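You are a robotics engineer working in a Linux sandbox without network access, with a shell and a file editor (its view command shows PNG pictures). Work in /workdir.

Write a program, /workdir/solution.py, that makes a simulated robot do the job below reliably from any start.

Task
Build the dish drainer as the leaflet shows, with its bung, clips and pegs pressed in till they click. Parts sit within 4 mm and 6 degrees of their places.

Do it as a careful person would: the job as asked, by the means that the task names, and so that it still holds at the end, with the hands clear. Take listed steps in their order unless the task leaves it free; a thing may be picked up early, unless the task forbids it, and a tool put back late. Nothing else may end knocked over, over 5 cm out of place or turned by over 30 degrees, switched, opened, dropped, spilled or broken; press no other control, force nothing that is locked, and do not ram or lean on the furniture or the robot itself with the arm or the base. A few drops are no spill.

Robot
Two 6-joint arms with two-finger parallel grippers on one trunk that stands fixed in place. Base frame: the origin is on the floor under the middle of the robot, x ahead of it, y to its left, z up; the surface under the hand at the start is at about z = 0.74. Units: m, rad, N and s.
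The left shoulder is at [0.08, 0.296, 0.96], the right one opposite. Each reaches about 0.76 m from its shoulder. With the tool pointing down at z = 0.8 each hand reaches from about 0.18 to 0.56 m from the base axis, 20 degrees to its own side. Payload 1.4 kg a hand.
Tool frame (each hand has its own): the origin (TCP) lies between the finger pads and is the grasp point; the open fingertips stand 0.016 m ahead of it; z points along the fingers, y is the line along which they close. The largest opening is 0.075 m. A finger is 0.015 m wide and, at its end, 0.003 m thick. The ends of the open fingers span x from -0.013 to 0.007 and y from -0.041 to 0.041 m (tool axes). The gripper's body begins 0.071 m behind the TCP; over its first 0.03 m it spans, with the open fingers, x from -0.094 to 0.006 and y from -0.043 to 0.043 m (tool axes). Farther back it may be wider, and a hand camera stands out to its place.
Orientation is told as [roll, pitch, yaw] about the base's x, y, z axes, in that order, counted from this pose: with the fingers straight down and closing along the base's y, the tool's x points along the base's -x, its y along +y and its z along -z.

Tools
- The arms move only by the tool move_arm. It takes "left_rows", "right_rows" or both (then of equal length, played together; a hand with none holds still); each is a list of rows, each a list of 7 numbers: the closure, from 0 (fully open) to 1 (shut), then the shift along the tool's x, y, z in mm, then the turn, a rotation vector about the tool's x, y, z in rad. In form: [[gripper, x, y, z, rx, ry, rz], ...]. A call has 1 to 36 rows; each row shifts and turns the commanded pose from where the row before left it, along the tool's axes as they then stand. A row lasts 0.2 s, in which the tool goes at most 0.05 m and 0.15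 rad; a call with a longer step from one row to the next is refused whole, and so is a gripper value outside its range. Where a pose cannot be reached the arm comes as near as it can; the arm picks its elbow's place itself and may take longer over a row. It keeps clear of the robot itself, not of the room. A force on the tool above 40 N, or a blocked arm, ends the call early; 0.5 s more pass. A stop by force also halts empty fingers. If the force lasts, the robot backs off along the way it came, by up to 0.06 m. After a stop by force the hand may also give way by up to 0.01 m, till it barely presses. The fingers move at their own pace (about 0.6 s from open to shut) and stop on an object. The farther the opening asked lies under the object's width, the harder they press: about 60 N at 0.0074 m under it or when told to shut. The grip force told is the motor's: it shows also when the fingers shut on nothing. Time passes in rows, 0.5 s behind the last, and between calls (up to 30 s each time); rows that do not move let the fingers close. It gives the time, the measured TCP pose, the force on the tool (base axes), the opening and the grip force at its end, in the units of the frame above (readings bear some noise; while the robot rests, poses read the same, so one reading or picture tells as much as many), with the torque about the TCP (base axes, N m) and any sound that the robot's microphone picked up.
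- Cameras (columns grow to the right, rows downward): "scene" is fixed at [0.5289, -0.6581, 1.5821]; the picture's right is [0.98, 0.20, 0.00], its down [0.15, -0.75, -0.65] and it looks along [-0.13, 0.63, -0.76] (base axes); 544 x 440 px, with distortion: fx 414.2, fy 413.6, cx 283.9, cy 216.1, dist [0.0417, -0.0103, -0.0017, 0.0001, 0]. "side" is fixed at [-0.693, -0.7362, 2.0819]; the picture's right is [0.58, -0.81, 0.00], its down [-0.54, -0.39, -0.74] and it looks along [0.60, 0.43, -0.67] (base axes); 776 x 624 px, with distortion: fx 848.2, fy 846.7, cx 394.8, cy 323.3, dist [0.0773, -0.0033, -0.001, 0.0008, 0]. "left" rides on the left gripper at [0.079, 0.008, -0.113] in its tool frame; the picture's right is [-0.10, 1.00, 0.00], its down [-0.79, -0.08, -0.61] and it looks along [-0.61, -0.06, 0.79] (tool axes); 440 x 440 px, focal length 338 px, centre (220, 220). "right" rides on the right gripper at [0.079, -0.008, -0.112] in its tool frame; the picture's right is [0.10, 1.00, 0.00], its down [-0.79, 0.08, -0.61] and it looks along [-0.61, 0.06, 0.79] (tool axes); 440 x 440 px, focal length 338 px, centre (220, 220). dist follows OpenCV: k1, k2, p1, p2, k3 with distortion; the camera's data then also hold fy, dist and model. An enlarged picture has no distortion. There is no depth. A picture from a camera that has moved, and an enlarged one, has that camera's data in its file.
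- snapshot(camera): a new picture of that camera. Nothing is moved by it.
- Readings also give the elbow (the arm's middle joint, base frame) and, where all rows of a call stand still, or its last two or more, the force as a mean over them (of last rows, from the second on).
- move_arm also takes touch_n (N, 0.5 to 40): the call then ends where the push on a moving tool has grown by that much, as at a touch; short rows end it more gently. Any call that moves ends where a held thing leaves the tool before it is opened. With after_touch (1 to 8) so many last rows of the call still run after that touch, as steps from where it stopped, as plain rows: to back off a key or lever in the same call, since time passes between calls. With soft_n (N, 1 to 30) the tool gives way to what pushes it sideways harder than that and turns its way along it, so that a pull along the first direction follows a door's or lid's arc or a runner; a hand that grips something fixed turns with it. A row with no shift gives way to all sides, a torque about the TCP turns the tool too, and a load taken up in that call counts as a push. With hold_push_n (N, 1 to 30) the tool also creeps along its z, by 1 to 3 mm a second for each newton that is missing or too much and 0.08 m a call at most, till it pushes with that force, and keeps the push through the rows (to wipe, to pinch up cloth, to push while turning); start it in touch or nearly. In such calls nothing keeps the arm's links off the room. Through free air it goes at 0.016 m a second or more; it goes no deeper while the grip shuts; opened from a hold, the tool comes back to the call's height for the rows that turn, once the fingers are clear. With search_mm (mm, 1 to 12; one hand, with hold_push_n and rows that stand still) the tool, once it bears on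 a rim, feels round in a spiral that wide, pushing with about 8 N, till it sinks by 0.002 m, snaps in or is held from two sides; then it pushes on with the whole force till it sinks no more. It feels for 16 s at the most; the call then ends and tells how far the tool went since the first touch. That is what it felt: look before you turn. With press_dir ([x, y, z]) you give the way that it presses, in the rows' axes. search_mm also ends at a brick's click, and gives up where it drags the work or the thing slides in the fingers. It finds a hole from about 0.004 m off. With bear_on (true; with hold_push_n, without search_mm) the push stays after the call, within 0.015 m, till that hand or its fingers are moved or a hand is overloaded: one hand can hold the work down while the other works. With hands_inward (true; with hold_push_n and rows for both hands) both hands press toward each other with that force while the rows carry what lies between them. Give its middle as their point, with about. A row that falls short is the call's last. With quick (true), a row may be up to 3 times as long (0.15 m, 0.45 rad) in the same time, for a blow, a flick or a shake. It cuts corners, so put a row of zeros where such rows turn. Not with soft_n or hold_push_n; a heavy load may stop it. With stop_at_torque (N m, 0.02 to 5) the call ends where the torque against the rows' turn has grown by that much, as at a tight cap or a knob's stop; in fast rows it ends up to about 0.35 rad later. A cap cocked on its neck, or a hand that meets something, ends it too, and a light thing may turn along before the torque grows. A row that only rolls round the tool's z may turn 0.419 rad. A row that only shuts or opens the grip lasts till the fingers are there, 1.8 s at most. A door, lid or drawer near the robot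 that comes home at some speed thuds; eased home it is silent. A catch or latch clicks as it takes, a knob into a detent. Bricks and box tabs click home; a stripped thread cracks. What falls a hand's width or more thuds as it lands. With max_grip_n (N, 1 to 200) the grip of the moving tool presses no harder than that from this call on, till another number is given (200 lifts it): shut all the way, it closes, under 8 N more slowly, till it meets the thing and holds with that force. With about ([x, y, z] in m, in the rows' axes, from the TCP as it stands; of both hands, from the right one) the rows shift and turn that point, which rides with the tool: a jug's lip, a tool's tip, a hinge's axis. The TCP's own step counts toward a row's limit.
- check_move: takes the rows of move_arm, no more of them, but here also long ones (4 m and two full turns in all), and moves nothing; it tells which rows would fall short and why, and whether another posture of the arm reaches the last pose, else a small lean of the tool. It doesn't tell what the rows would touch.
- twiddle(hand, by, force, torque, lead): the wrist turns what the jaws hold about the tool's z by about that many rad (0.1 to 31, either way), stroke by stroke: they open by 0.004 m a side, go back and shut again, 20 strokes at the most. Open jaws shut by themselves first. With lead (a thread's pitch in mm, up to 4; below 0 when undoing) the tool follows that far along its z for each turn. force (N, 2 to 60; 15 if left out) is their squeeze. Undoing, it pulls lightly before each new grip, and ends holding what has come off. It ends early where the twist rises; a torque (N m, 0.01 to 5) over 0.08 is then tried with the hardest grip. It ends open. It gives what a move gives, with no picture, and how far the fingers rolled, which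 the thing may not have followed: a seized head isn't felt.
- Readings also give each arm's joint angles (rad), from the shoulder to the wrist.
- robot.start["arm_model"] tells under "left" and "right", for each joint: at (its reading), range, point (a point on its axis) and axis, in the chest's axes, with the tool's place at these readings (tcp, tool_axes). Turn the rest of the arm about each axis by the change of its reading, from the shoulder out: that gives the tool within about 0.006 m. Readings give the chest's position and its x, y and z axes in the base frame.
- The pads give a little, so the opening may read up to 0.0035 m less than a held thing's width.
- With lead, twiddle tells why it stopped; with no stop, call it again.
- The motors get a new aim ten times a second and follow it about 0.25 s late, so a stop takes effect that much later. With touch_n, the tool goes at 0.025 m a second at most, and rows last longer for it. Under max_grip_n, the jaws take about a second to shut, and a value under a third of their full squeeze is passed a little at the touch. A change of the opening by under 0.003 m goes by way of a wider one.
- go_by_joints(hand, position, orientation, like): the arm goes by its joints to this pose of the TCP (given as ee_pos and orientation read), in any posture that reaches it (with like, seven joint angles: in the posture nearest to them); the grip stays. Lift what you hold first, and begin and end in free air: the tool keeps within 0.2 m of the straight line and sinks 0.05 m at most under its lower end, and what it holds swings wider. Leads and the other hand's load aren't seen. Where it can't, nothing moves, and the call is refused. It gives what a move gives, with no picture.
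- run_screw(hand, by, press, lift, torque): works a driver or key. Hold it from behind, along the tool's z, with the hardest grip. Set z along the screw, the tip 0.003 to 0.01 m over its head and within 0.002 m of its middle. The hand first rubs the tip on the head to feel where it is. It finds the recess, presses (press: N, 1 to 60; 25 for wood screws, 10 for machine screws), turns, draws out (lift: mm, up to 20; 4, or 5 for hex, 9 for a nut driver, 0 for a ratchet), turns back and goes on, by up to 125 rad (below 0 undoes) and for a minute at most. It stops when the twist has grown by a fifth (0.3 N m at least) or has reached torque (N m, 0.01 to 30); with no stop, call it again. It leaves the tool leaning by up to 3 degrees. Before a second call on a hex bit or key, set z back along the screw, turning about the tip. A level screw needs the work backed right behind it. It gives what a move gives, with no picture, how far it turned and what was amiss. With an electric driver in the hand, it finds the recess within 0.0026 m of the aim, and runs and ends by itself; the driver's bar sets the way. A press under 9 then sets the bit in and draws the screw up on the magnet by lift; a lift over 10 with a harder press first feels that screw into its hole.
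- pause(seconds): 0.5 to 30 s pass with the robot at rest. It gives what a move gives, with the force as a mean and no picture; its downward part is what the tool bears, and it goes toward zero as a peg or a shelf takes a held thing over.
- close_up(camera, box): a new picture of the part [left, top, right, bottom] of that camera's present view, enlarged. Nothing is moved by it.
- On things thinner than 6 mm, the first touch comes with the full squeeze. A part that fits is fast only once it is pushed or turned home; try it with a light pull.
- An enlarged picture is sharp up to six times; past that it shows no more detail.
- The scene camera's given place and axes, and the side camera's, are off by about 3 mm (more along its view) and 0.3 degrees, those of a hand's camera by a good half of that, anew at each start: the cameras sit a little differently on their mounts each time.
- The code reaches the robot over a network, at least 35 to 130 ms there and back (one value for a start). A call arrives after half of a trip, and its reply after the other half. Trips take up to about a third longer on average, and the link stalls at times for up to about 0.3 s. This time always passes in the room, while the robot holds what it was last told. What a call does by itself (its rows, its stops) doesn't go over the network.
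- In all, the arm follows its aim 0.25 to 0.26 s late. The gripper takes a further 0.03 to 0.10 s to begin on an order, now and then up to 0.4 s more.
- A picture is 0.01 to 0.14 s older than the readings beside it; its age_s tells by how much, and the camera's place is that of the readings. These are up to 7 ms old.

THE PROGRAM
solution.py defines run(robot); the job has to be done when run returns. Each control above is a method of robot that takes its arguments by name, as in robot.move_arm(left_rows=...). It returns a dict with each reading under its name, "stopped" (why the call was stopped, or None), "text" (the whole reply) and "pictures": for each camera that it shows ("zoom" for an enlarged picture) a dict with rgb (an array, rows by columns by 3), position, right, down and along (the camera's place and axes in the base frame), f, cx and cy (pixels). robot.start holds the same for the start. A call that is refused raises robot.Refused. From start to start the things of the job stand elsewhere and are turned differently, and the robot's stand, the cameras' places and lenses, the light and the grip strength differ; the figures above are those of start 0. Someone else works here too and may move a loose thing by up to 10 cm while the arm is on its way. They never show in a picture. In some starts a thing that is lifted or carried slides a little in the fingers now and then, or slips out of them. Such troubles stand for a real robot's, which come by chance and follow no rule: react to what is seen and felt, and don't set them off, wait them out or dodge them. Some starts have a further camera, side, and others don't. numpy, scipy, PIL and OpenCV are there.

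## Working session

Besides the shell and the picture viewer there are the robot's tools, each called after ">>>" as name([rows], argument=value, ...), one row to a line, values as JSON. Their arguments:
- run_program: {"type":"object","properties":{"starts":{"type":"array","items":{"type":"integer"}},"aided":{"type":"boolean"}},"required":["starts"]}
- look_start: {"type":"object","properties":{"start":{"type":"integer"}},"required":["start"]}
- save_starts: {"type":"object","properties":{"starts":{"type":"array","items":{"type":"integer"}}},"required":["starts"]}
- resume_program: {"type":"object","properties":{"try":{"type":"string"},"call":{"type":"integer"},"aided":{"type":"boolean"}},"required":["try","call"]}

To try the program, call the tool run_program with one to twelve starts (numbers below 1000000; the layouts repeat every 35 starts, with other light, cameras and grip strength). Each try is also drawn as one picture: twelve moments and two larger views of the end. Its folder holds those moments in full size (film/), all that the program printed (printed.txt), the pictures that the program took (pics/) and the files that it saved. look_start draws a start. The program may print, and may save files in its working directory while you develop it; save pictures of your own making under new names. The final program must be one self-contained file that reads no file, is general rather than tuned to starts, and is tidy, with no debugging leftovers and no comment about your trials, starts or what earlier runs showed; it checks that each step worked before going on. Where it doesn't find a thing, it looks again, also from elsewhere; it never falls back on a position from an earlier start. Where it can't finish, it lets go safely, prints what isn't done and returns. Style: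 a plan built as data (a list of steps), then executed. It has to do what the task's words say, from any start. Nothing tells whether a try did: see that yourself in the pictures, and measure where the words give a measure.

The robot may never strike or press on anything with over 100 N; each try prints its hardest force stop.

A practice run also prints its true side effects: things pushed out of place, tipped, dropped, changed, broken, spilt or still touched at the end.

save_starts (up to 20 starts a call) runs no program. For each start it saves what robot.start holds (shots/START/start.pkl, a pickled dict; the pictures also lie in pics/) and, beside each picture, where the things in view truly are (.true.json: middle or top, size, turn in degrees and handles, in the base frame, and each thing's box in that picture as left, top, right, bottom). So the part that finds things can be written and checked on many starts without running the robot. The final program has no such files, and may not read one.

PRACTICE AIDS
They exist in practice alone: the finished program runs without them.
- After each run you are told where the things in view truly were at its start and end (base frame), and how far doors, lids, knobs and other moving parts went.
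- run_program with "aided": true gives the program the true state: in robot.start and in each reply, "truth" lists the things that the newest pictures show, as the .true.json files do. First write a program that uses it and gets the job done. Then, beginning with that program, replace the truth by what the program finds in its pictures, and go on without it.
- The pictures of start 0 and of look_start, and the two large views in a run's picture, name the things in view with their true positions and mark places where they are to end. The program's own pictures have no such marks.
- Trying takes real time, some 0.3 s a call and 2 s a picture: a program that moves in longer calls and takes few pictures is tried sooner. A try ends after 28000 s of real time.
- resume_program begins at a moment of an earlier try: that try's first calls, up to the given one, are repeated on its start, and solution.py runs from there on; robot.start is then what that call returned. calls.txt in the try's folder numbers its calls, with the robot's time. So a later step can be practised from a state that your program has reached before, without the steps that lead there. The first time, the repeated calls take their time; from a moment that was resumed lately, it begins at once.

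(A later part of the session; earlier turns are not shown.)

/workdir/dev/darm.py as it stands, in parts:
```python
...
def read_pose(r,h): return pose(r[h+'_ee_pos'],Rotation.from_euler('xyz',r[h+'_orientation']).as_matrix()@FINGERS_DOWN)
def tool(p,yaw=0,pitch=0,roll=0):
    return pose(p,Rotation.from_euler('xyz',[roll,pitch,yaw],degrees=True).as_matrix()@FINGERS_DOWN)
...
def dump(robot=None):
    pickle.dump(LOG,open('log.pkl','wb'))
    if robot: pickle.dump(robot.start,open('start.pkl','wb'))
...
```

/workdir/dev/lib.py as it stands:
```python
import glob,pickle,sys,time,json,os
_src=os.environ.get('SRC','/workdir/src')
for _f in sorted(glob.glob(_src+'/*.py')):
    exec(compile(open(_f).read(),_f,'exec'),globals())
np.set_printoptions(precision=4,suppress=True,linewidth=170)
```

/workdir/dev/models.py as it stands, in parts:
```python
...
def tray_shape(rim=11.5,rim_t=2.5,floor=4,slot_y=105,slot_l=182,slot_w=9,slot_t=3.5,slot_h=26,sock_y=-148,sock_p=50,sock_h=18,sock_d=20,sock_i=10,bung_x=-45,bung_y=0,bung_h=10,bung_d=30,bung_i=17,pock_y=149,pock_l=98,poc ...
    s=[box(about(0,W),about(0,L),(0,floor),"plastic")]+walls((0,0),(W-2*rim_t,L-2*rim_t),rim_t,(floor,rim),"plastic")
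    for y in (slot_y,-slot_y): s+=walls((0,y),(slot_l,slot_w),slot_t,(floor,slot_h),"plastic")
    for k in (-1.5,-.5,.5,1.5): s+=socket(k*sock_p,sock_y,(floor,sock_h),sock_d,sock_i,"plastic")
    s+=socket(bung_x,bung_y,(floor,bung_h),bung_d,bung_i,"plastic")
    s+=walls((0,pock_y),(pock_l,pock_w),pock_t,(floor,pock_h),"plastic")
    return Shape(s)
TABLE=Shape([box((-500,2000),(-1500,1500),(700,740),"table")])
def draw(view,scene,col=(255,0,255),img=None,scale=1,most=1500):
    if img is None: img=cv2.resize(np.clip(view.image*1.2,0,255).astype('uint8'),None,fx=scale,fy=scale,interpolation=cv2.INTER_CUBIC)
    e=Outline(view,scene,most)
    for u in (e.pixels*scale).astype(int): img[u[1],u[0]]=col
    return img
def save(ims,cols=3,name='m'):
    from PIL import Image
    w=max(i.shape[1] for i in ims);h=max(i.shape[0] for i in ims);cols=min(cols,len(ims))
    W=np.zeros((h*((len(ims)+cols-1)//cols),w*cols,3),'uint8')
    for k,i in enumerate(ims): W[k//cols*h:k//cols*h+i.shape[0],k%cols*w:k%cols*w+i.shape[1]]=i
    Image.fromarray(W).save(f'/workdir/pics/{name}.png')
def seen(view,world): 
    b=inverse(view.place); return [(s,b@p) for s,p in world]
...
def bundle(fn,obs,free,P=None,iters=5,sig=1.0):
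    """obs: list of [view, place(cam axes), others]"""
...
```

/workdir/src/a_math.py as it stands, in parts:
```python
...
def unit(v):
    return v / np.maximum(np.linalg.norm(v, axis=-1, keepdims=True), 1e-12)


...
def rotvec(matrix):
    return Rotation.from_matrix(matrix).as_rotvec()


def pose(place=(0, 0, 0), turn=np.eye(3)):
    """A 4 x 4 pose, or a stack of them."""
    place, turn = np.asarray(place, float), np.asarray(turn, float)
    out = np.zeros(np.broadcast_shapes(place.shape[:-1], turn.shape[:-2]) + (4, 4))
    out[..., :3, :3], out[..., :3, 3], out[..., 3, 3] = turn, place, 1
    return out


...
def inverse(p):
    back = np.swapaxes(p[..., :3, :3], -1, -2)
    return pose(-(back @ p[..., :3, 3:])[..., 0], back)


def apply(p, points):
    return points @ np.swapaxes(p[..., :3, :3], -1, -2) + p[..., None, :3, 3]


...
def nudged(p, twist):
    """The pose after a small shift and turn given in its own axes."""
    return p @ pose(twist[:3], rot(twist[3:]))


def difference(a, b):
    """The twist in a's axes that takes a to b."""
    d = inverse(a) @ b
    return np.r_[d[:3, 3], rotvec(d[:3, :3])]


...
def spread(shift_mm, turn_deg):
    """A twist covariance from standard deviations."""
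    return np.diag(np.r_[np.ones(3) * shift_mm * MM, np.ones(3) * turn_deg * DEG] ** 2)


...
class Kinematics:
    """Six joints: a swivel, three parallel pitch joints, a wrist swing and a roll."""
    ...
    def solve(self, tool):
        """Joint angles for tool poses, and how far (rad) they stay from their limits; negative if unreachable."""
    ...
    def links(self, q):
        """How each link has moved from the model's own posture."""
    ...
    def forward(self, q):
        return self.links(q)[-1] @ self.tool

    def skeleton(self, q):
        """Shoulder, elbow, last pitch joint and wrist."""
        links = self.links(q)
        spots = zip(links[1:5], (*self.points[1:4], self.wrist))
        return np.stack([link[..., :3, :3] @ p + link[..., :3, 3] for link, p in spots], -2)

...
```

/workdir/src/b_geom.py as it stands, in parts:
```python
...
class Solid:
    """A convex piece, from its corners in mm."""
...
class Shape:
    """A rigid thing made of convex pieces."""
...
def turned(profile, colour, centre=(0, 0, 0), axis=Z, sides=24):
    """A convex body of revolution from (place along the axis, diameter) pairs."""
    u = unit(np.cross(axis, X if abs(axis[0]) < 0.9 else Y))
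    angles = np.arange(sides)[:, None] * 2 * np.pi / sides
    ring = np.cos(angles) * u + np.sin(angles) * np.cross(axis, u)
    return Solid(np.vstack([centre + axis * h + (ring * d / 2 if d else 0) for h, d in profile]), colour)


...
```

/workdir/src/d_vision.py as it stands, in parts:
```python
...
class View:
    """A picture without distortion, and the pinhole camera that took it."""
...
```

View /workdir/pics/m.png

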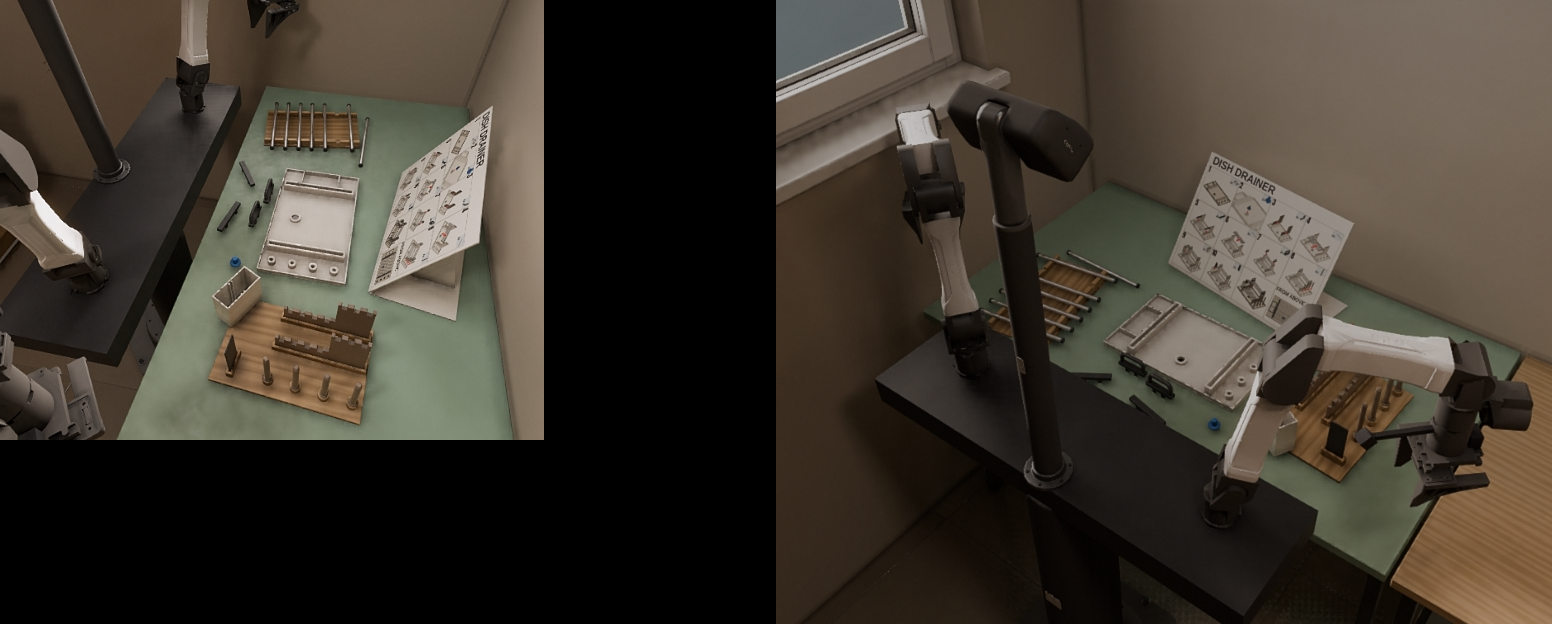

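```bash
cd /workdir; cat >> dev/darm.py <<'E'
def pray(p,u):
    u=np.array(u,float)
    if 'dist' in p:
        K=np.array([[p['f'],0,p['cx']],[0,p['fy'],p['cy']],[0,0,1]]); x=cv2.undistortPoints(u[None,None],K,np.array(p['dist'],float))[0,0]
    else: x=(u-[p['cx'],p['cy']])/p['f']
    return unit(p['along']+p['right']*x[0]+p['down']*x[1])
def onz(p,u,z):
    d=pray(p,u); return p['position']+d*(z-p['position'][2])/d[2]
def tri(*obs):
    A=0;b=0
    for p,u in obs:
        d=pray(p,u); M=np.eye(3)-np.outer(d,d); A=A+M; b=b+M@p['position']
    return np.linalg.solve(A,b)
E
cat > /tmp/a.py <<'E'
import sys; sys.path.insert(0,'/workdir/dev')
from darm import *
L=pickle.load(open('runs/007_start0/log.pkl','rb')); st=pickle.load(open('runs/007_start0/start.pkl','rb'))
a=L[0]['pic'];b=L[2]['pic']; B=lambda x,y:(x-776,y)
c=tri((a,(110,360)),(b,B(1317,511)));print('plate',c, tri((a,(168,76)),(b,B(876,378))),onz(a,(241,87),c[2]),onz(b,B(1243,614),c[2]))
print('pole',tri((a,(112,171)),(b,B(1048,470))))
print('table',onz(a,(266,87),.74),onz(a,(466,107),.74),onz(b,B(1388,574),.74),onz(b,B(1522,354),.74),onz(b,B(923,312),.74),onz(b,B(1110,182),.74))
print('leaflet',tri((a,(492,107)),(b,B(1212,152))),tri((a,(481,244)),(b,B(1353,223))),onz(a,(369,291),.74),onz(b,B(1169,265),.74))
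for y in (.58,.6,.62,.64): 
    d=pray(b,B(1010,72)); print('sill',b['position']+d*(y-b['position'][1])/d[1])
k=Kinematics(st['arm_model']['left'],pose(st['chest position'])); print(k.skeleton(k.solve(tool([.2,.55,1.0],50))[0]))
# arm error
tray=tray_shape(); P=dict(rim=11.2,rim_t=2.8,floor=2.6,slot_l=181.6,slot_w=9.3,slot_t=4.4,slot_h=24,sock_y=-147,sock_h=15.5,sock_d=19.3,sock_i=8.8,bung_h=8.6,pock_y=147,pock_l=98.2,pock_w=47.8,pock_h=15,L=351.5)
tray=tray_shape(**P); TP=pose([.4642,.0333,.74]); obs=[]
for i,l in enumerate(L):
    if l['tag'] in('tray','cal','small'):
        v=View.of(l['pic'])
        f=Fit(v,seen(v,[(tray,TP),(TABLE,pose())]),spread(15,4) if l['cam'] in HANDS else spread(6,.5))
        print(i,l['cam'],l['tag'],'%.2f %d %.1f'%(f.score,f.count,f.surprise),(difference(f.expected,f.place)/([MM]*3+[DEG]*3)).round(1))
        obs.append([v,f.place,f.others,i,f.score])
pickle.dump([(o[1],o[3],o[4]) for o in obs],open('/tmp/obs.pkl','wb'))
E
python3 /tmp/a.py
```

```text
plate [ 0.1675 -0.4348  0.8461] [-0.0695  0.4367  0.8573] [0.1667 0.4432 0.8461] [-0.0696 -0.4265  0.8461]
pole [-0.0446  0.0018  0.8574]
table [0.2023 0.6201 0.74  ] [0.8922 0.6333 0.74  ] [ 0.1988 -0.5655  0.74  ] [ 0.8862 -0.5676  0.74  ] [0.1989 0.632  0.74  ] [0.9019 0.6276 0.74  ]
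leaflet [0.8371 0.2418 1.0029] [ 0.7781 -0.1672  0.9962] [ 0.6239 -0.1439  0.74  ] [0.6884 0.2637 0.74  ]
sill [0.5318 0.58   1.2312]
sill [0.5504 0.6    1.2182]
sill [0.569  0.62   1.2053]
sill [0.5876 0.64   1.1924]
[[0.0702 0.3171 0.9599]
 [0.1002 0.3676 1.2173]
 [0.2283 0.5836 1.2404]
 [0.2283 0.5837 1.1663]]
1 scene tray 0.88 500 1.0 [-0.6 -3.   3.9 -0.1 -0.2 -0.2]
3 side tray 0.71 500 0.8 [ 0.2  2.8  0.6  0.3  0.1 -0.2]
4 left cal 0.77 500 2.2 [  5.  -20.7  17.2  -3.5  -3.1   0.9]
5 left cal 0.67 500 2.1 [ -1.4 -16.4  21.1  -3.5  -2.5   0.5]
6 left cal 0.51 500 2.1 [ -3.4 -16.4  20.7  -3.7  -2.3   0.8]
7 left cal 0.68 500 1.2 [ 3.4 -0.7 12.5 -1.2 -3.3  0.7]
8 left cal 0.59 500 2.0 [ -3.5 -20.8  12.3  -4.   -2.    0.9]
9 left small 0.58 500 1.9 [ -2.7 -19.5  12.8  -4.   -2.    1.1]
10 left small 0.60 500 1.9 [ -2.7 -18.6  11.8  -4.   -2.4   1.1]
11 left small 0.59 500 1.9 [ -2.1 -19.   12.   -4.   -2.4   1.1]
12 left small 0.58 500 1.9 [ -2.9 -19.1  12.   -3.9  -2.2   1.1]
13 left small 0.58 500 2.0 [ -4.  -20.7  11.9  -4.   -2.2   0.9]
14 left cal 0.63 500 1.3 [ 0.6 -8.  11.  -2.2 -2.3  1.3]
15 left cal 0.64 500 1.5 [  0.8 -10.9  12.7  -2.5  -2.6   1. ]
16 left cal 0.48 500 1.5 [ 1.6 -7.1 10.9 -3.6 -3.   0.9]
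17 left cal 0.68 500 2.1 [-11.2 -20.   10.3  -4.9  -1.4   0.9]
18 left cal 0.53 500 2.0 [ 12.2 -19.6   4.4  -2.6  -3.8   1.7]
19 left small 0.54 500 2.0 [ 11.3 -19.9   5.4  -2.6  -3.9   1.6]
20 left small 0.68 500 2.0 [  4.7 -19.1  15.8  -3.5  -2.7   0.9]
21 left small 0.69 500 2.0 [  4.3 -19.2  15.2  -3.5  -2.7   0.9]
22 left small 0.55 500 2.0 [ 10.9 -18.    5.5  -2.6  -4.2   1.5]
23 left small 0.70 500 2.0 [  4.2 -19.7  14.9  -3.5  -2.6   0.9]
24 left cal 0.57 500 1.2 [ 6.1 -7.8  6.3  0.6 -3.2  1.3]
25 left cal 0.55 500 0.9 [-2.3 -3.   7.1 -1.7 -2.2  1.1]
26 left cal 0.42 500 2.8 [ 35.2 -16.3  13.1  -2.    0.7  -0.8]
27 left cal 0.63 500 1.5 [-3.1 -2.8 18.2 -2.1 -2.9  0.4]
28 left cal 0.55 500 2.3 [-11.8 -19.6  14.2  -5.1  -1.8   0.4]
29 left small 0.55 500 2.2 [-11.9 -19.2  14.5  -5.1  -1.7   0.4]
30 left small 0.56 500 2.2 [-11.4 -18.6  14.7  -5.1  -1.7   0.5]
31 left small 0.56 500 2.2 [-11.4 -18.8  14.5  -5.1  -1.7   0.5]
32 left small 0.55 500 2.2 [-11.4 -18.8  14.5  -5.1  -1.8   0.5]
33 left small 0.56 500 2.3 [-12.7 -21.3  14.7  -5.1  -1.8   0.3]
34 left cal 0.36 500 2.0 [ 6.3  2.3 14.   4.  -4.7  3.2]
35 left cal 0.70 500 2.3 [ -0.6 -18.1  23.2  -3.6  -3.3   0.6]
36 left cal 0.68 500 1.7 [  3.3 -14.4  14.8  -3.   -2.7   1.2]
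37 left cal 0.54 500 1.8 [ 1.6 -7.1 21.  -2.5 -3.   0.9]
38 left cal 0.71 500 2.1 [ -0.6 -21.3  16.1  -3.8  -2.6   0.5]
39 left small 0.70 500 2.1 [ -0.7 -21.2  16.6  -3.9  -2.6   0.5]
40 left small 0.68 500 2.1 [ -0.  -20.1  16.6  -3.9  -2.6   0.6]
41 left small 0.69 500 2.1 [ -0.8 -20.6  16.6  -3.9  -2.6   0.5]
42 left small 0.67 500 2.1 [ -0.3 -20.2  16.3  -3.9  -2.6   0.6]
43 left small 0.69 500 2.1 [ -0.5 -20.4  16.1  -3.9  -2.5   0.5]
44 left cal 0.79 500 1.9 [ -2.8 -14.5  17.5  -3.6  -2.4   0.6]
45 left cal 0.63 500 1.7 [  1.2 -16.4  10.6  -3.   -3.    1. ]
46 right cal 0.73 500 0.5 [-4.1  3.2  1.9  0.4  0.9 -1.2]
47 right cal 0.75 500 0.6 [-4.8  2.1 -0.4  0.3  1.2 -1.3]
48 right cal 0.56 500 0.6 [-5.6  3.2  0.8  0.4  1.4 -1. ]
49 right cal 0.69 500 0.5 [-2.8  2.1  0.4  0.2  0.8 -1.4]
50 right cal 0.41 500 0.4 [-1.   2.3  2.   0.9  0.5 -1. ]
51 right small 0.39 500 0.3 [ 0.3  0.4  0.7  0.2  0.2 -1.3]
52 right small 0.39 500 0.4 [-0.8  1.   2.1  0.8  0.1 -1.1]
53 right small 0.42 500 0.4 [ 0.4  0.  -0.3 -0.4  0.2 -1.3]
54 right small 0.39 500 0.4 [ 0.5 -0.  -0.6 -0.5  0.3 -1.3]
55 right small 0.41 500 0.4 [-0.9  2.4  2.1  0.9  0.5 -1.1]
56 right cal 0.63 500 0.5 [-3.6  2.5  0.1  0.5  0.8 -1.5]
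57 right cal 0.75 500 0.5 [-4.4  1.1  1.3  0.8  0.4 -1.4]
58 right cal 0.79 500 0.4 [ 1.7  1.2  1.8  0.5  0.4 -1.4]
59 right cal 0.64 500 0.5 [-2.4  4.   0.2  0.5  1.  -1.3]
60 right cal 0.70 500 0.5 [-3.1  4.2  0.3  0.4  0.9 -1.2]
61 right small 0.50 500 1.7 [-12.7 -16.8  13.9   0.1   0.5  -1.6]
62 right small 0.70 500 0.5 [-3.2  4.1  1.   0.4  0.8 -1.2]
63 right small 0.69 500 0.5 [-3.2  4.   0.9  0.4  0.8 -1.2]
64 right small 0.69 500 0.5 [-3.   3.8  0.5  0.4  0.9 -1.2]
65 right small 0.69 500 0.5 [-2.8  3.5  0.8  0.4  0.9 -1.2]
66 right cal 0.48 500 0.7 [-6.9  3.1  1.2  0.5  1.7 -1. ]
67 right cal 0.38 500 1.2 [-15.6   2.4   3.2  -0.1  -1.9  -1.7]
68 right cal 0.00 0 3.8 [-12.   19.  -11.9 -13.7   1.5   0.3]
69 right cal 0.55 500 0.6 [-4.8  1.  -1.3  0.1  1.5 -1.2]
70 right cal 0.74 500 0.4 [-3.1 -0.5  0.2  0.2  0.6 -1.2]
71 right small 0.73 500 0.4 [-3.2 -0.1  0.3  0.2  0.6 -1.2]
72 right small 0.70 500 0.4 [-3.  -0.1  0.3  0.2  0.6 -1.2]
73 right small 0.73 500 0.4 [-2.3 -0.9  0.9  0.3  0.6 -1.3]
74 right small 0.30 249 2.1 [  6.7  23.3 -12.6   2.   -3.8   0.9]
75 right small 0.00 0 2.4 [ 12.7   9.8 -26.    3.8  -2.9   2.3]
76 right cal 0.65 500 0.6 [-4.7  2.6  2.   0.2  0.9 -1.4]
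77 right cal 0.77 500 0.5 [-5.6 -2.   1.7  0.1  0.4 -1.3]
78 right cal 0.75 500 0.6 [-6.7  2.9 -1.2  0.7  0.3 -1.4]
79 right cal 0.72 500 0.5 [-1.5 -0.9 -1.3  0.4  1.1 -1.4]
80 right cal 0.77 500 0.4 [-3.2 -1.6  1.8  0.1  0.3 -1.1]
81 right small 0.60 421 1.2 [  3.7  -8.5 -12.3  -2.6  -0.4  -0.8]
82 right small 0.74 500 0.4 [-3.8 -1.5  2.   0.1  0.4 -1.1]
83 right small 0.76 500 0.4 [-2.9 -1.7  2.2  0.1  0.3 -1.2]
84 right small 0.74 500 0.4 [-2.3 -2.6  2.1  0.2  0.3 -1.3]
85 right small 0.61 431 1.3 [  4.9 -10.1 -11.9  -2.4  -0.2  -1.1]
86 right cal 0.39 500 1.1 [ -6.2 -13.5   3.2  -0.    1.4  -1.4]
87 right cal 0.52 500 0.6 [-5.1  3.1  1.4  0.7  1.3 -1.2]
```

```bash
cd /workdir; cat > /tmp/b.py <<'E'
import sys; sys.path.insert(0,'/workdir/dev')
from darm import *
from scipy.optimize import least_squares
L=pickle.load(open('runs/007_start0/log.pkl','rb')); st=pickle.load(open('runs/007_start0/start.pkl','rb'))
obs=pickle.load(open('/tmp/obs.pkl','rb'))
K={h:Kinematics(st['arm_model'][h],pose(st['chest position'])) for h in HANDS}
MOUNT={h:inverse(K[h].tool)@View.of(st['pictures'][h]).place for h in HANDS}
def torque(k,q):
    ln=k.links(q); sk=k.skeleton(q); tl=k.forward(q)
    ms=[(1,1.2,(sk[0]+sk[1])/2),(2,.9,(sk[1]+sk[2])/2),(3,.45,sk[3]),(4,.4,apply(tl,np.array([[-.044,0,-.15]]))[0]),(5,.55,apply(tl,np.array([[-.04,0,-.085]]))[0])]
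    out=np.zeros(6)
    for j in range(6):
        p=apply(ln[j],k.points[j][None])[0]; a=ln[j][:3,:3]@k.axes[j]
        out[j]=sum(m*a@np.cross(c-p,-9.81*Z) for i,m,c in ms if i>=j)
    return out
P=dict(rim=11.2,rim_t=2.8,floor=2.6,slot_l=181.6,slot_w=9.3,slot_t=4.4,slot_h=24,sock_y=-147,sock_h=15.5,sock_d=19.3,sock_i=8.8,bung_h=8.6,pock_y=147,pock_l=98.2,pock_w=47.8,pock_h=15,L=351.5)
TP0=pose([.4642,.0333,.74])
D=[]
for M,i,s in obs:
    h=L[i]['cam']
    if h in HANDS:
        q=K[h].solve(View.of(L[i]['pic']).place@inverse(MOUNT[h]))[0]
        D.append(dict(h=h,q=q,M=M,i=i,tau=torque(K[h],q),qc=K[h].solve(L[i]['cmd'][h])[0]))
def pred(x,d):
    o=3+18*HANDS.index(d['h']); a=x[o:o+18]
    TP=pose(TP0[:3,3]+[x[0],x[1],0],rot(Z*x[2]))
    return inverse(nudged(K[d['h']].forward(d['q']+a[:6]+a[6:12]*d['tau'])@MOUNT[d['h']],a[12:]))@TP
def err(x,d):
    e=pred(x,d)@inverse(d['M']); c=np.array([0,-.05,.27])
    return np.r_[(apply(e,c[None])[0]-c)/MM,rotvec(e[:3,:3])/DEG*3]
sig=np.r_[.005,.005,.01,np.tile(np.r_[[.06]*6,[.01]*6,[.002]*3,[.004]*3],2)]
def solve(x): return least_squares(lambda x:np.concatenate([err(x,d) for d in D]+[x/sig*.5]),x,loss='cauchy',f_scale=1,x_scale=sig).x
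x=np.zeros(39); x=least_squares(lambda x:np.concatenate([err(x,d) for d in D]+[x/sig*.5]),x,loss='soft_l1',x_scale=sig).x; x=solve(x)
for rep in range(2):
    tray=tray_shape(**P); ob=[]
    for d in D:
        v=View.of(L[d['i']]['pic']); M=pred(x,d); others=[(TABLE,M@inverse(TP0))]
        f=Fit(v,[(tray,M)]+others,spread(2,.4)); d['M']=f.place; d['s']=f.score; ob.append([v,f.place,others])
    if rep==0:
        sel=[o for o,d in zip(ob,D) if L[d['i']]['tag']=='cal']
        for M,i,s in obs[:2]: sel.append([View.of(L[i]['pic']),M,[(TABLE,M@inverse(TP0))]])
        P=bundle(tray_shape,sel,[k for k in inspect.signature(tray_shape).parameters if k not in ('W',)],P,iters=4)
    x=solve(x)
print(x[:3])
for o in (3,21): print('off',x[o:o+6]/DEG,'\nsoft deg/Nm',x[o+6:o+12]/DEG,'\nmount',x[o+12:o+18]/([MM]*3+[DEG]*3))
for d in D:
    k=K[d['h']]; o=3+18*HANDS.index(d['h']); a=x[o:o+18]
    TP=pose(TP0[:3,3]+[x[0],x[1],0],rot(Z*x[2]))
    qt=k.solve(TP@inverse(d['M'])@inverse(nudged(MOUNT[d['h']],a[12:])))[0]
    d['dq']=qt-d['q']
    if L[d['i']]['tag']=='cal' or d['i']<14: print(d['i'],'%.2f'%d['s'],(err(x,d)/[1,1,1,3,3,3]).round(1),'dq',(d['dq']/DEG).round(1),'tau',d['tau'][1:].round(2))
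pickle.dump((D,x),open('/tmp/D.pkl','wb'))
E
python3 /tmp/b.py
```

```text
scores [0.78 0.71 0.55 0.77 0.6  0.65 0.69 0.78 0.69 0.76 0.71 0.65 0.73 0.72 0.6  0.6  0.77 0.7  0.61 0.73 0.78 0.66 0.74 0.77 0.59 0.7  0.41 0.66 0.78 0.78 0.66 0.72 0.52
 0.58 0.72 0.55 0.73 0.67 0.78 0.77 0.74 0.77 0.67 0.59 0.88 0.74]
rim=10.53(0.18), rim_t=3.07(0.03), floor=1.94(0.18), slot_y=105.09(0.06), slot_l=181.23(0.15), slot_w=9.06(0.05), slot_t=4.60(0.04), slot_h=23.15(0.18), sock_y=-147.15(0.11), sock_p=49.95(0.08), sock_h=14.80(0.21), sock_d=19.45(0.14), sock_i=8.42(0.16), bung_x=-45.03(0.08), bung_y=-0.19(0.08), bung_h=7.79(0.21), bung_d=29.49(0.14), bung_i=16.49(0.11), pock_y=145.13(0.09), pock_l=97.53(0.13), pock_w=47.63(0.11), pock_t=2.82(0.06), pock_h=16.37(0.19), L=352.31(0.18)
[-0.0111  0.0138  0.0291]
off [-1.7247  1.0031 -0.7611  3.3247  1.1208 -1.4122] 
soft deg/Nm [ 0.     -0.0341  0.17    0.6906  0.76    0.0305] 
mount [ 0.1697 -2.2607  3.6921 -0.1391  0.4441  0.22  ]
off [ 1.6689 -0.5306  0.8347 -1.1028  0.2452 -1.4235] 
soft deg/Nm [ 0.      0.07   -0.1007  0.4708  0.7249  0.0673] 
mount [ 0.3193 -0.3526 -0.3705 -0.1283 -0.0321 -0.0434]
4 0.78 [ 1.1  0.5 -0.4 -0.1 -0.1 -0.2] dq [-1.7  0.2  0.8  3.2  1.2 -1.3] tau [ 7.9   4.83  0.32  0.04 -0.  ]
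5 0.70 [ 1.1 -0.  -0.3 -0.1 -0.   0.1] dq [-1.9  0.7  0.2  3.6  1.2 -1.6] tau [ 6.69  4.82  0.53  0.13 -0.01]
6 0.54 [ 0.6 -0.6 -0.2  0.   0.2 -0.2] dq [-1.8  0.9 -0.   3.5  1.  -1.3] tau [ 5.54  4.51  0.29 -0.17  0.01]
7 0.74 [-2.2  0.7 -0.1 -0.  -0.3 -0.2] dq [-1.7  0.7 -0.2  3.8  1.  -1.5] tau [ 8.97  4.51  0.19  0.29 -0.01]
8 0.60 [-0.2 -0.7  0.2  0.3  0.3 -0.1] dq [-1.6  0.8  0.1  3.4  1.3 -0.9] tau [ 9.11  4.63  0.06 -0.21  0.01]
9 0.60 [-1.   0.2  0.6  0.3  0.2 -0. ] dq [-1.4  0.9 -0.   3.5  1.2 -0.9] tau [ 9.08  4.61  0.05 -0.21  0.01]
10 0.60 [-0.7  1.3  0.5  0.2  0.1 -0. ] dq [-1.4  1.1 -0.6  3.8  1.1 -1. ] tau [ 9.08  4.62  0.05 -0.21  0.01]
11 0.60 [-1.1  1.   0.3  0.2  0.   0. ] dq [-1.4  1.  -0.4  3.8  1.1 -1. ] tau [ 9.09  4.63  0.06 -0.21  0.01]
12 0.60 [-0.3  0.9  0.5  0.2  0.1 -0. ] dq [-1.5  1.1 -0.5  3.7  1.1 -1.1] tau [ 9.09  4.63  0.06 -0.21  0.01]
13 0.60 [ 0.5 -0.5  0.2  0.2  0.2 -0.1] dq [-1.7  0.9 -0.2  3.5  1.2 -1. ] tau [ 9.1   4.63  0.06 -0.21  0.01]
14 0.65 [-0.1 -0.2  0.2  0.1 -0.1  0. ] dq [-1.7  0.8 -0.3  3.3  1.3 -1.5] tau [10.15  4.3  -0.24  0.26 -0.01]
15 0.69 [ 0.9 -0.4 -0.3  0.2  0.2 -0.2] dq [-1.7  0.8 -0.2  3.3  1.4 -1.1] tau [ 9.    4.49 -0.06  0.07 -0.  ]
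16 0.78 [ 1.6  0.  -0.1  0.   0.1 -0.2] dq [-1.8  0.2  0.9  3.   1.1 -1.3] tau [ 9.5   4.64  0.11 -0.06 -0.  ]
17 0.68 [-0.5 -1.8 -0.4  0.5 -0.   0.1] dq [-1.6  1.  -0.1  3.8  1.4 -1.2] tau [ 7.99  4.51  0.3  -0.15  0.01]
18 0.77 [-0.9 -0.1 -1.9 -0.1 -0.1  0.1] dq [-1.5  0.3  0.4  3.6  1.2 -1.3] tau [ 9.18  4.97  0.39  0.   -0.  ]
24 0.59 [-2.   0.2 -0.2 -0.3  0.  -0.1] dq [-1.4  0.9 -0.4  3.2  1.4 -1. ] tau [ 8.53  4.06 -0.2   0.02  0.  ]
25 0.64 [ 1.   0.3 -0.3  0.3  0.1 -0.1] dq [-1.6  0.9 -0.7  3.3  1.6 -1.1] tau [10.23  4.03 -0.45  0.25 -0.01]
26 0.74 [ 1.8  3.6  1.2 -0.4  0.  -0. ] dq [-1.9  0.6 -0.2  3.7  1.  -1.6] tau [11.7   5.22  0.65 -0.09  0.  ]
27 0.72 [-0.4  0.3  0.5  0.1 -0.2 -0. ] dq [-1.7  1.  -0.4  4.   1.2 -1.6] tau [ 7.46  4.12  0.49  0.29 -0.01]
28 0.61 [ 0.1 -0.8  0.5 -0.1 -0.   0.2] dq [-1.7  0.9  0.1  3.5  1.  -1.6] tau [ 7.72  4.34  0.77 -0.18  0.01]
34 0.60 [-0.   1.3  1.4 -0.2 -0.1  0.1] dq [-1.6  0.8  0.   3.3  1.1 -1.4] tau [ 5.22  4.41  0.46  0.15 -0.  ]
35 0.77 [ 0.2  0.  -0.1 -0.  -0.3 -0.5] dq [-1.8  0.3  0.9  2.7  0.8 -1.6] tau [ 6.37  4.27  0.64 -0.2  -0.01]
36 0.71 [ 0.2 -1.1 -1.   0.2  0.1  0.1] dq [-1.7  0.6  0.1  3.6  1.3 -1.4] tau [ 8.99  4.61  0.07  0.18 -0.01]
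37 0.60 [-0.2  1.8  1.  -0.2 -0.1  0.2] dq [-1.6  0.8 -0.2  3.6  1.1 -1.4] tau [ 6.03  4.56  0.47  0.1  -0.  ]
38 0.73 [ 2.1  1.  -0.1 -0.2  0.  -0. ] dq [-2.   0.4  0.6  3.4  1.3 -1.6] tau [ 8.79  5.03  0.52  0.15 -0.01]
44 0.78 [ 0.1  0.2  0.1  0.1 -0.1  0.2] dq [-1.6  0.9 -0.2  4.   1.3 -1.5] tau [ 7.6   4.87  0.59  0.12 -0.  ]
45 0.66 [ 0.2  0.1 -0.7  0.   0.1 -0.4] dq [-1.7  0.4  0.3  3.   0.9 -1.1] tau [ 9.38  4.27 -0.19 -0.15  0.01]
46 0.74 [-0.2  0.3 -0.7  0.1 -0.1 -0. ] dq [ 1.7  0.2  0.1 -0.7  0.4 -1.4] tau [11.02  4.88  0.3   0.03 -0.  ]
47 0.77 [ 0.1  0.5  0.1  0.2  0.1 -0.1] dq [ 1.8  0.1  0.1 -0.7  0.5 -1.4] tau [8.6  4.84 0.47 0.13 0.  ]
48 0.58 [-0.5  1.5  0.2 -0.1 -0.   0.1] dq [ 1.5  0.1  0.4 -1.   0.4 -1.4] tau [ 9.99  4.72  0.31  0.17 -0.01]
49 0.69 [-0.1  1.3  0.3  0.   0.   0. ] dq [ 1.8  0.   0.2 -0.8  0.3 -1.3] tau [8.76 4.94 0.43 0.05 0.01]
50 0.41 [ 0.4 -1.2 -0.3  0.1 -0.1  0.2] dq [ 1.5 -0.1  0.5 -1.1  0.  -1.4] tau [ 8.1   4.64  0.34 -0.29  0.01]
56 0.65 [-0.2  1.  -0.   0.1  0.1 -0.1] dq [ 1.8  0.2  0.  -0.5  0.4 -1.5] tau [ 9.5   4.98  0.56 -0.01  0.01]
57 0.78 [ 0.7 -0.3  0.6  0.2  0.2 -0.2] dq [ 1.8  0.4  0.2 -0.8  0.3 -1.5] tau [10.69  4.98  0.41 -0.24  0.01]
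58 0.79 [ 1.7 -1.  -2.1  0.   0.1 -0. ] dq [ 2.   0.1  0.2 -0.7  0.2 -1.2] tau [ 8.52  4.7   0.54 -0.18 -0.01]
59 0.67 [ 0.5  0.5  0.3  0.1  0.1 -0.1] dq [ 1.8  0.   0.2 -0.6  0.4 -1.5] tau [7.68 4.93 0.78 0.03 0.01]
60 0.73 [-0.5  0.2 -0.7  0.  -0.1  0.1] dq [ 1.6  0.   0.3 -0.7  0.2 -1.4] tau [ 8.99  5.    0.55 -0.01  0.  ]
66 0.52 [ 0.7  1.3 -0.1 -0.   0.   0.1] dq [ 1.5  0.2  0.2 -0.8  0.4 -1.4] tau [10.28  4.86  0.34  0.19 -0.  ]
67 0.57 [-0.8  0.8  0.7 -0.1 -0.1  0. ] dq [ 1.6  0.2  0.4 -0.9  0.4 -1.4] tau [10.45  5.07  0.49  0.05 -0.01]
68 0.72 [-0.1  0.9  0.1 -0.   0.  -0. ] dq [ 1.7  0.4 -0.1 -0.8  0.4 -1.4] tau [11.68  4.74  0.16  0.33 -0.01]
69 0.53 [ 0.7 -0.5 -1.   0.1  0.1  0. ] dq [ 1.7 -0.   0.4 -1.   0.3 -1.4] tau [ 8.37  4.43  0.34  0.25 -0.  ]
70 0.73 [ 0.3 -0.   0.5 -0.1 -0.   0. ] dq [ 1.7  0.2  0.3 -1.1  0.3 -1.3] tau [ 8.47  4.55  0.2  -0.09 -0.  ]
76 0.67 [ 0.2  0.8 -0.1  0.2  0.1 -0. ] dq [ 1.8  0.3 -0.  -0.6  0.5 -1.4] tau [10.88  4.86  0.3   0.11  0.  ]
77 0.78 [ 0.  -0.8  0.4  0.2  0.1  0.2] dq [ 1.7  0.7 -0.4 -0.6  0.3 -1.3] tau [10.28  4.61  0.08 -0.1   0.  ]
78 0.76 [-0.6 -1.9 -1.6  0.3  0.3  0. ] dq [ 1.4  0.2  0.1 -0.4  0.  -1.7] tau [10.42  5.06  0.52 -0.11  0.01]
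79 0.75 [-0.2 -1.7 -0.6 -0.1  0.2 -0.2] dq [ 2.  -0.   0.4 -1.   0.4 -1.3] tau [ 5.59  4.78  0.57 -0.01 -0.01]
80 0.78 [-0.2  0.1  0.2 -0.  -0.2  0. ] dq [ 1.7  0.3  0.2 -1.   0.2 -1.2] tau [ 9.76  4.47 -0.1  -0.2   0.01]
86 0.67 [-0.  -0.2 -0.5  0.  -0.  -0.2] dq [ 1.8  0.2  0.3 -0.9  0.4 -1.5] tau [11.47  4.84  0.26  0.06 -0.  ]
87 0.59 [ 0.2 -1.2 -1.   0.2  0.3 -0.1] dq [ 1.7  0.   0.6 -1.   0.1 -1.6] tau [ 9.69  5.18  0.86  0.04 -0.01]
```

```bash
cd /workdir; cat > /tmp/c.py <<'E'
import sys; sys.path.insert(0,'/workdir/dev')
from darm import *
from scipy.optimize import least_squares
st=pickle.load(open('runs/007_start0/start.pkl','rb')); D,_=pickle.load(open('/tmp/D.pkl','rb'))
K={h:Kinematics(st['arm_model'][h],pose(st['chest position'])) for h in HANDS}
MOUNT={h:inverse(K[h].tool)@View.of(st['pictures'][h]).place for h in HANDS}
TP=pose([.4642,.0333,.74],rot(Z*-.2*DEG))
for h in HANDS:
  k=K[h]; DD=[d for d in D if d['h']==h]
  for d in DD: d['lag']=d['qc']-d['q']
  print('lag sd',np.std([d['lag'] for d in DD],0)/DEG,np.mean([d['lag'] for d in DD],0)/DEG)
  for name,use in (('off+base',[0,2,3]),('+soft',[0,1,2,3]),('+lag',[0,1,2,3,4]),('+sign',[0,1,2,3,4,5]),('+harm',[0,1,2,3,4,5,6,7]),('+tool',[0,1,2,3,4,5,8])):
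    sig=np.array([[.06]*6,[.01]*6,[.003]*3+[.004]*3,[.02]*3+[.02]*3,[1]*6,[.01]*6,[.01]*6,[.01]*6,[.005]*6])
    def full(x):
        a=np.zeros((9,6));a[use]=x.reshape(-1,6)*sig[use];return a
    def errs(x):
        a=full(x); q=np.array([d['q']+a[0]+a[1]*d['tau']+a[4]*d['lag']+a[5]*np.tanh(d['tau']/.1)*[0,0,0,1,1,0]+a[6]*np.sin(d['q']*2)+a[7]*np.cos(d['q']*2) for d in DD])
        B=pose(k.base)@nudged(pose(),a[3])@pose(-k.base)
        e=inverse(B@k.forward(q)@nudged(MOUNT[h],a[2]))@TP@inverse(np.array([d['M'] for d in DD])); c=np.array([0,-.05,.27])
        return np.c_[(apply(e,c[None])[:,0]-c)/MM,rotvec(e[:,:3,:3])/DEG*4]
    x=least_squares(lambda x:np.r_[errs(x).ravel(),x*.5],np.zeros(6*len(use)),loss='soft_l1').x
    a=full(x); print(h,name,'rms',(errs(x).std(0)/[1,1,1,4,4,4]).round(2))
    if name in('+sign',):
        print(' off',a[0]/DEG,'\n soft',a[1]/DEG,'\n mount',a[2]/([MM]*3+[DEG]*3),'\n base',a[3]/([MM]*3+[DEG]*3),'\n lag',a[4],'\n sign',a[5]/DEG)
E
python3 /tmp/c.py; python3 - <<'E'
import sys; sys.path.insert(0,'/workdir/dev')
from darm import *
L=pickle.load(open('/workdir/runs/007_start0/log.pkl','rb'))
save([np.clip(255*(L[i]['pic']['rgb']/255.)**.6,0,255).astype('uint8') for i in (88,90,92,89,91,96)])
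E
```

```text
lag sd [0.1683 0.4305 0.5161 0.3028 0.2808 0.234 ] [-0.0529 -0.0992  0.4193 -0.1822  0.014  -0.0506]
left off+base rms [0.98 0.83 0.59 0.16 0.14 0.16]
left +soft rms [0.77 0.94 0.44 0.12 0.09 0.09]
left +lag rms [0.68 0.52 0.4  0.09 0.08 0.06]
left +sign rms [0.62 0.47 0.35 0.08 0.07 0.06]
 off [ 0.2817  0.9697  0.0496  3.7274  0.8097 -1.0479] 
 soft [ 0.     -0.0069  0.0035  0.2494  0.0496 -0.0849] 
 mount [ 1.5495 -0.3472  2.1935 -0.0321  0.339   0.2139] 
 base [21.2499 -0.6507 -5.7701  0.0925 -0.8621 -0.0313] 
 lag [-0.6184 -0.0512 -0.2191 -0.2638  0.0115 -0.0226] 
 sign [ 0.     -0.     -0.      0.1683  0.2426  0.    ]
left +harm rms [0.53 0.43 0.36 0.07 0.07 0.06]
left +tool rms [0.62 0.47 0.35 0.08 0.07 0.06]
lag sd [0.1506 0.3555 0.3973 0.3176 0.2264 0.2077] [ 0.02    0.1749 -0.0599 -0.0392  0.0513  0.0846]
right off+base rms [0.51 0.79 0.67 0.15 0.11 0.11]
right +soft rms [0.5  0.66 0.54 0.08 0.08 0.09]
right +lag rms [0.37 0.43 0.39 0.07 0.07 0.06]
right +sign rms [0.34 0.4  0.4  0.08 0.07 0.06]
 off [-0.1535 -0.5811  0.8145 -0.8469 -0.0286 -1.3121] 
 soft [ 0.      0.0741 -0.0695  0.4437  0.6302  0.059 ] 
 mount [ 0.1984 -0.091  -1.3434 -0.1147 -0.0054 -0.014 ] 
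 base [ 1.8875 -0.0958 -3.1785 -0.0302 -0.5499 -0.0172] 
 lag [-0.5876 -0.0305 -0.0429 -0.0252 -0.1241 -0.2314] 
 sign [-0.     -0.     -0.      0.0524  0.0765  0.    ]
right +harm rms [0.34 0.4  0.4  0.07 0.07 0.06]
right +tool rms [0.34 0.4  0.4  0.08 0.07 0.06]
```

View /workdir/pics/m.png

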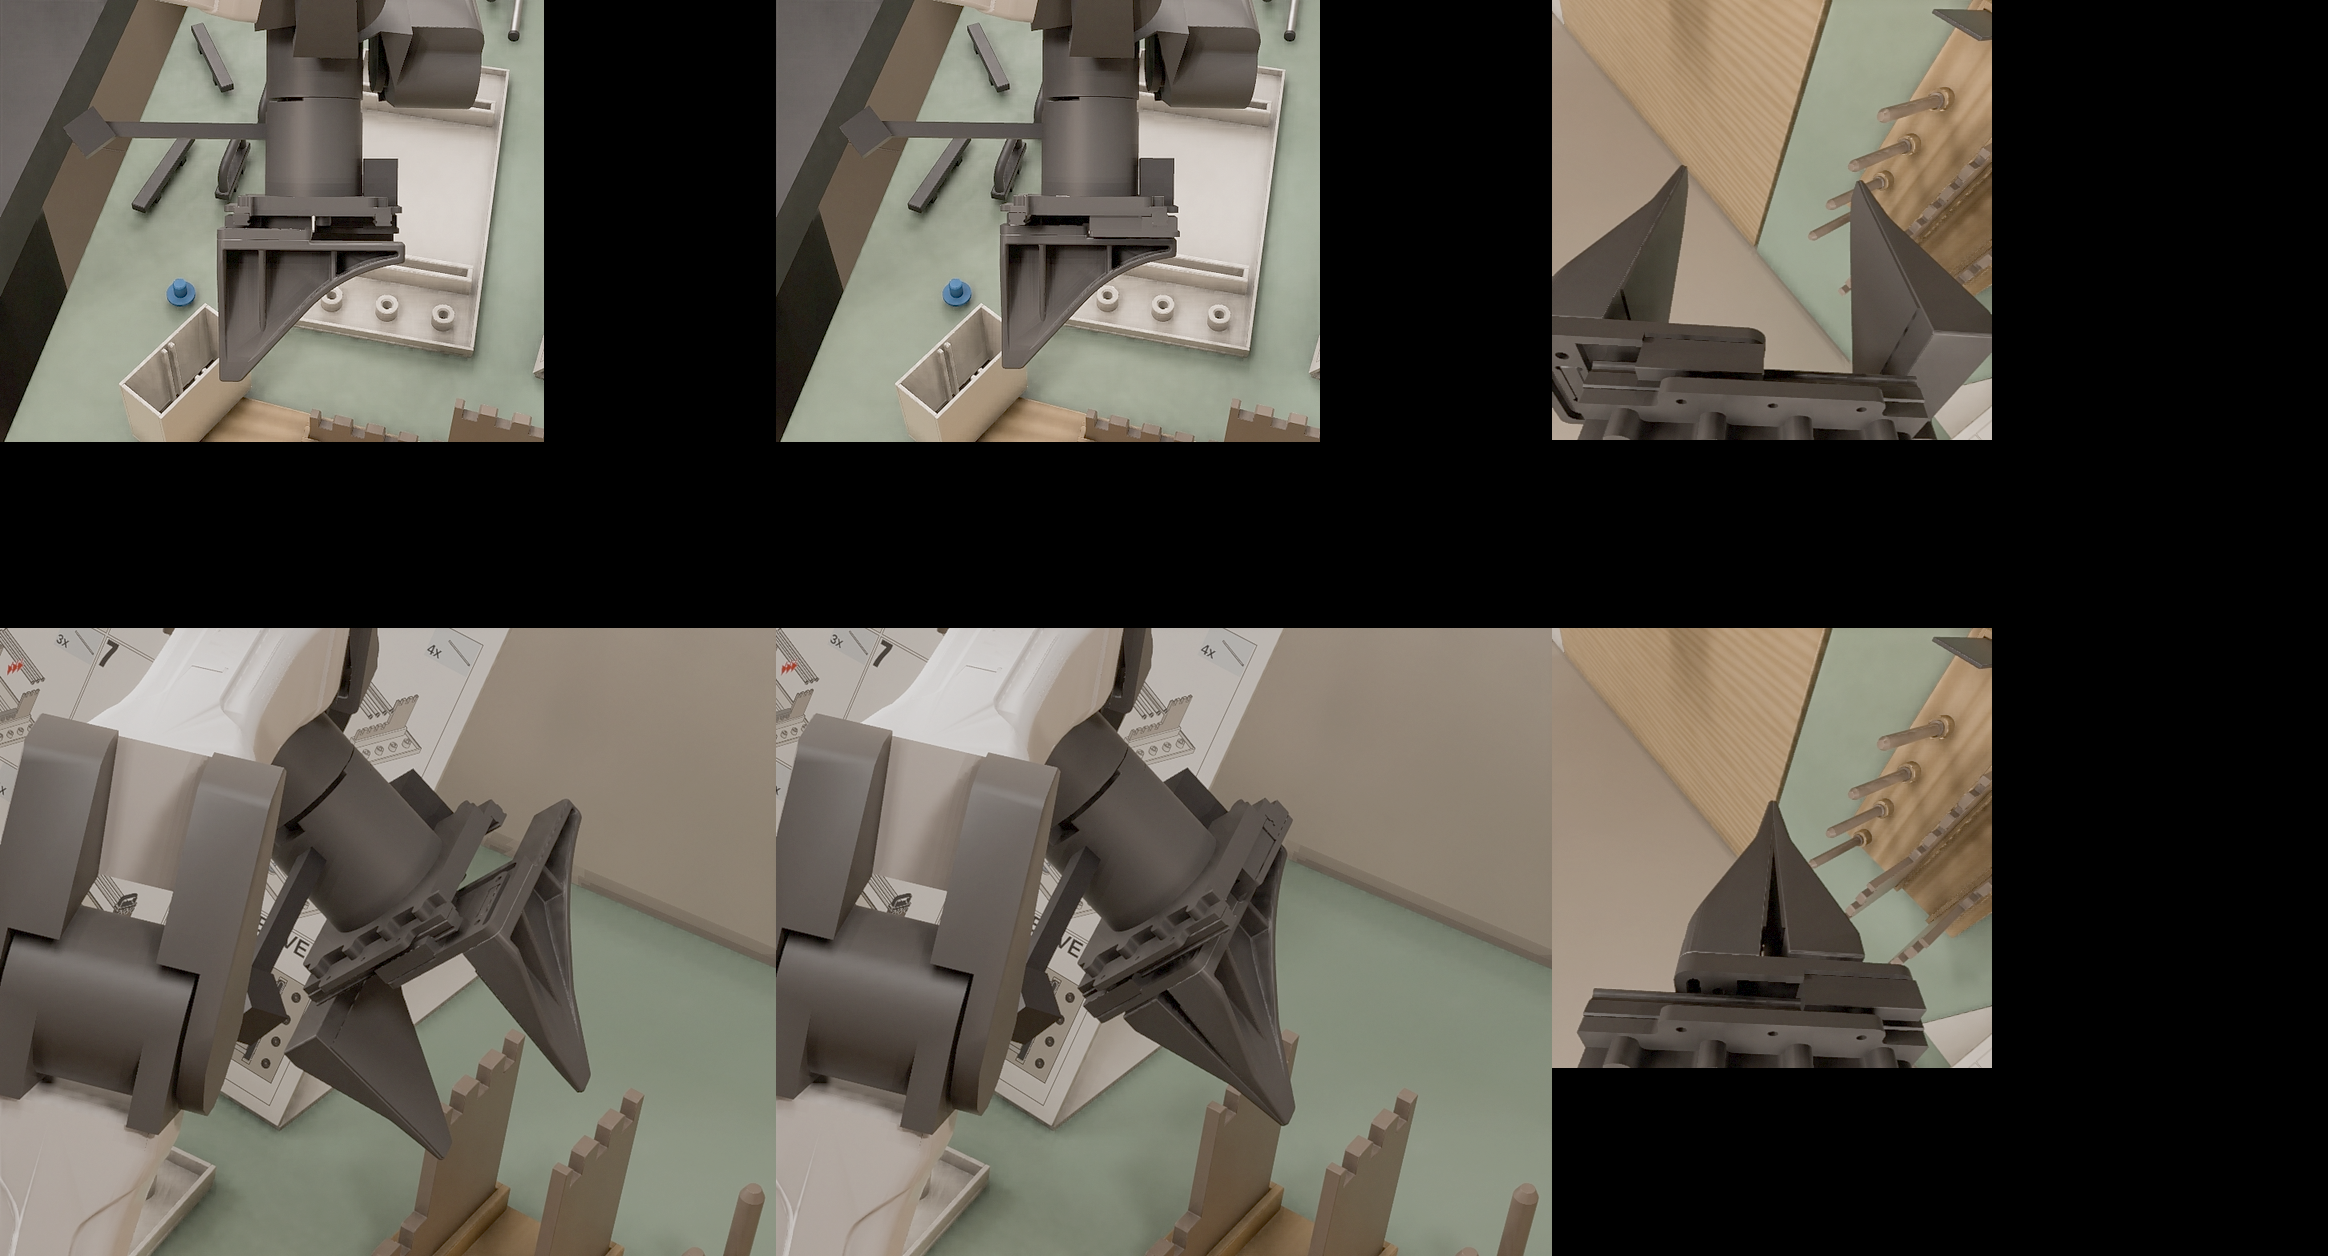

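```bash
cd /workdir; cat >> dev/models.py <<'E'
def finger(sg,gap,xe=5,tip_x=-6,tip_t=3,knee_z=-5,knee_t=8,knee_x=-27,knee_i=.7,base_z=-52,base_t=28,base_x=-74,base_i=2.5,ridge_x=-30,tip_z=16,xe2=5):
    g=gap/2
    tip=[(x,sg*(g+y),tip_z) for x in (xe,tip_x) for y in (0,tip_t)]
    knee=[(xe,sg*(g+knee_i),knee_z),(knee_x,sg*(g+knee_i),knee_z),(xe,sg*(g+knee_t),knee_z),(knee_x,sg*(g+knee_i+4),knee_z),(knee_x/2,sg*(g+knee_t),knee_z)]
    base=[(xe2,sg*(g+base_i),base_z),(base_x,sg*(g+base_i),base_z),(xe2,sg*(g+base_t),base_z),(ridge_x,sg*(g+base_t),base_z),(base_x,sg*(g+base_i+8),base_z)]
    return [Solid(tip+knee,"robot"),Solid(knee+base,"robot")]
def grip_body(gap,sg):
    g=gap/2
    return [box((-97,6),(-g-30,g+30),(-68,-52),"robot"),box((-94,6),(-43,43),(-85,-68),"robot"),turned([(-85,57),(-195,57)],"robot",(-44,0,0))]
E
cat > /tmp/a.py <<'E'
import sys; sys.path.insert(0,'/workdir/dev')
from darm import *
L=pickle.load(open('runs/007_start0/log.pkl','rb'))
ims=[]
for i in (92,94,96):
    l=L[i]; gap=l['read']['right']['right_finger_gap']*1e3; print(gap)
    v=View.of(l['pic']); P=read_pose(l['read']['right'],'right')
    sh=Shape(finger(1,gap)+finger(-1,gap)+grip_body(gap,1))
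    v.image=255*(v.image/255)**.6/1.2
    ims.append(draw(v,seen(v,[(sh,P)]),scale=1.5))
save(ims)
print([L[i]['read']['right']['right_finger_gap'] for i in range(92,97)])
E
python3 /tmp/a.py
```

```text
74.89999999999999
29.5
0.0
[0.0749, 0.0522, 0.0295, 0.0146, 0.0]
```

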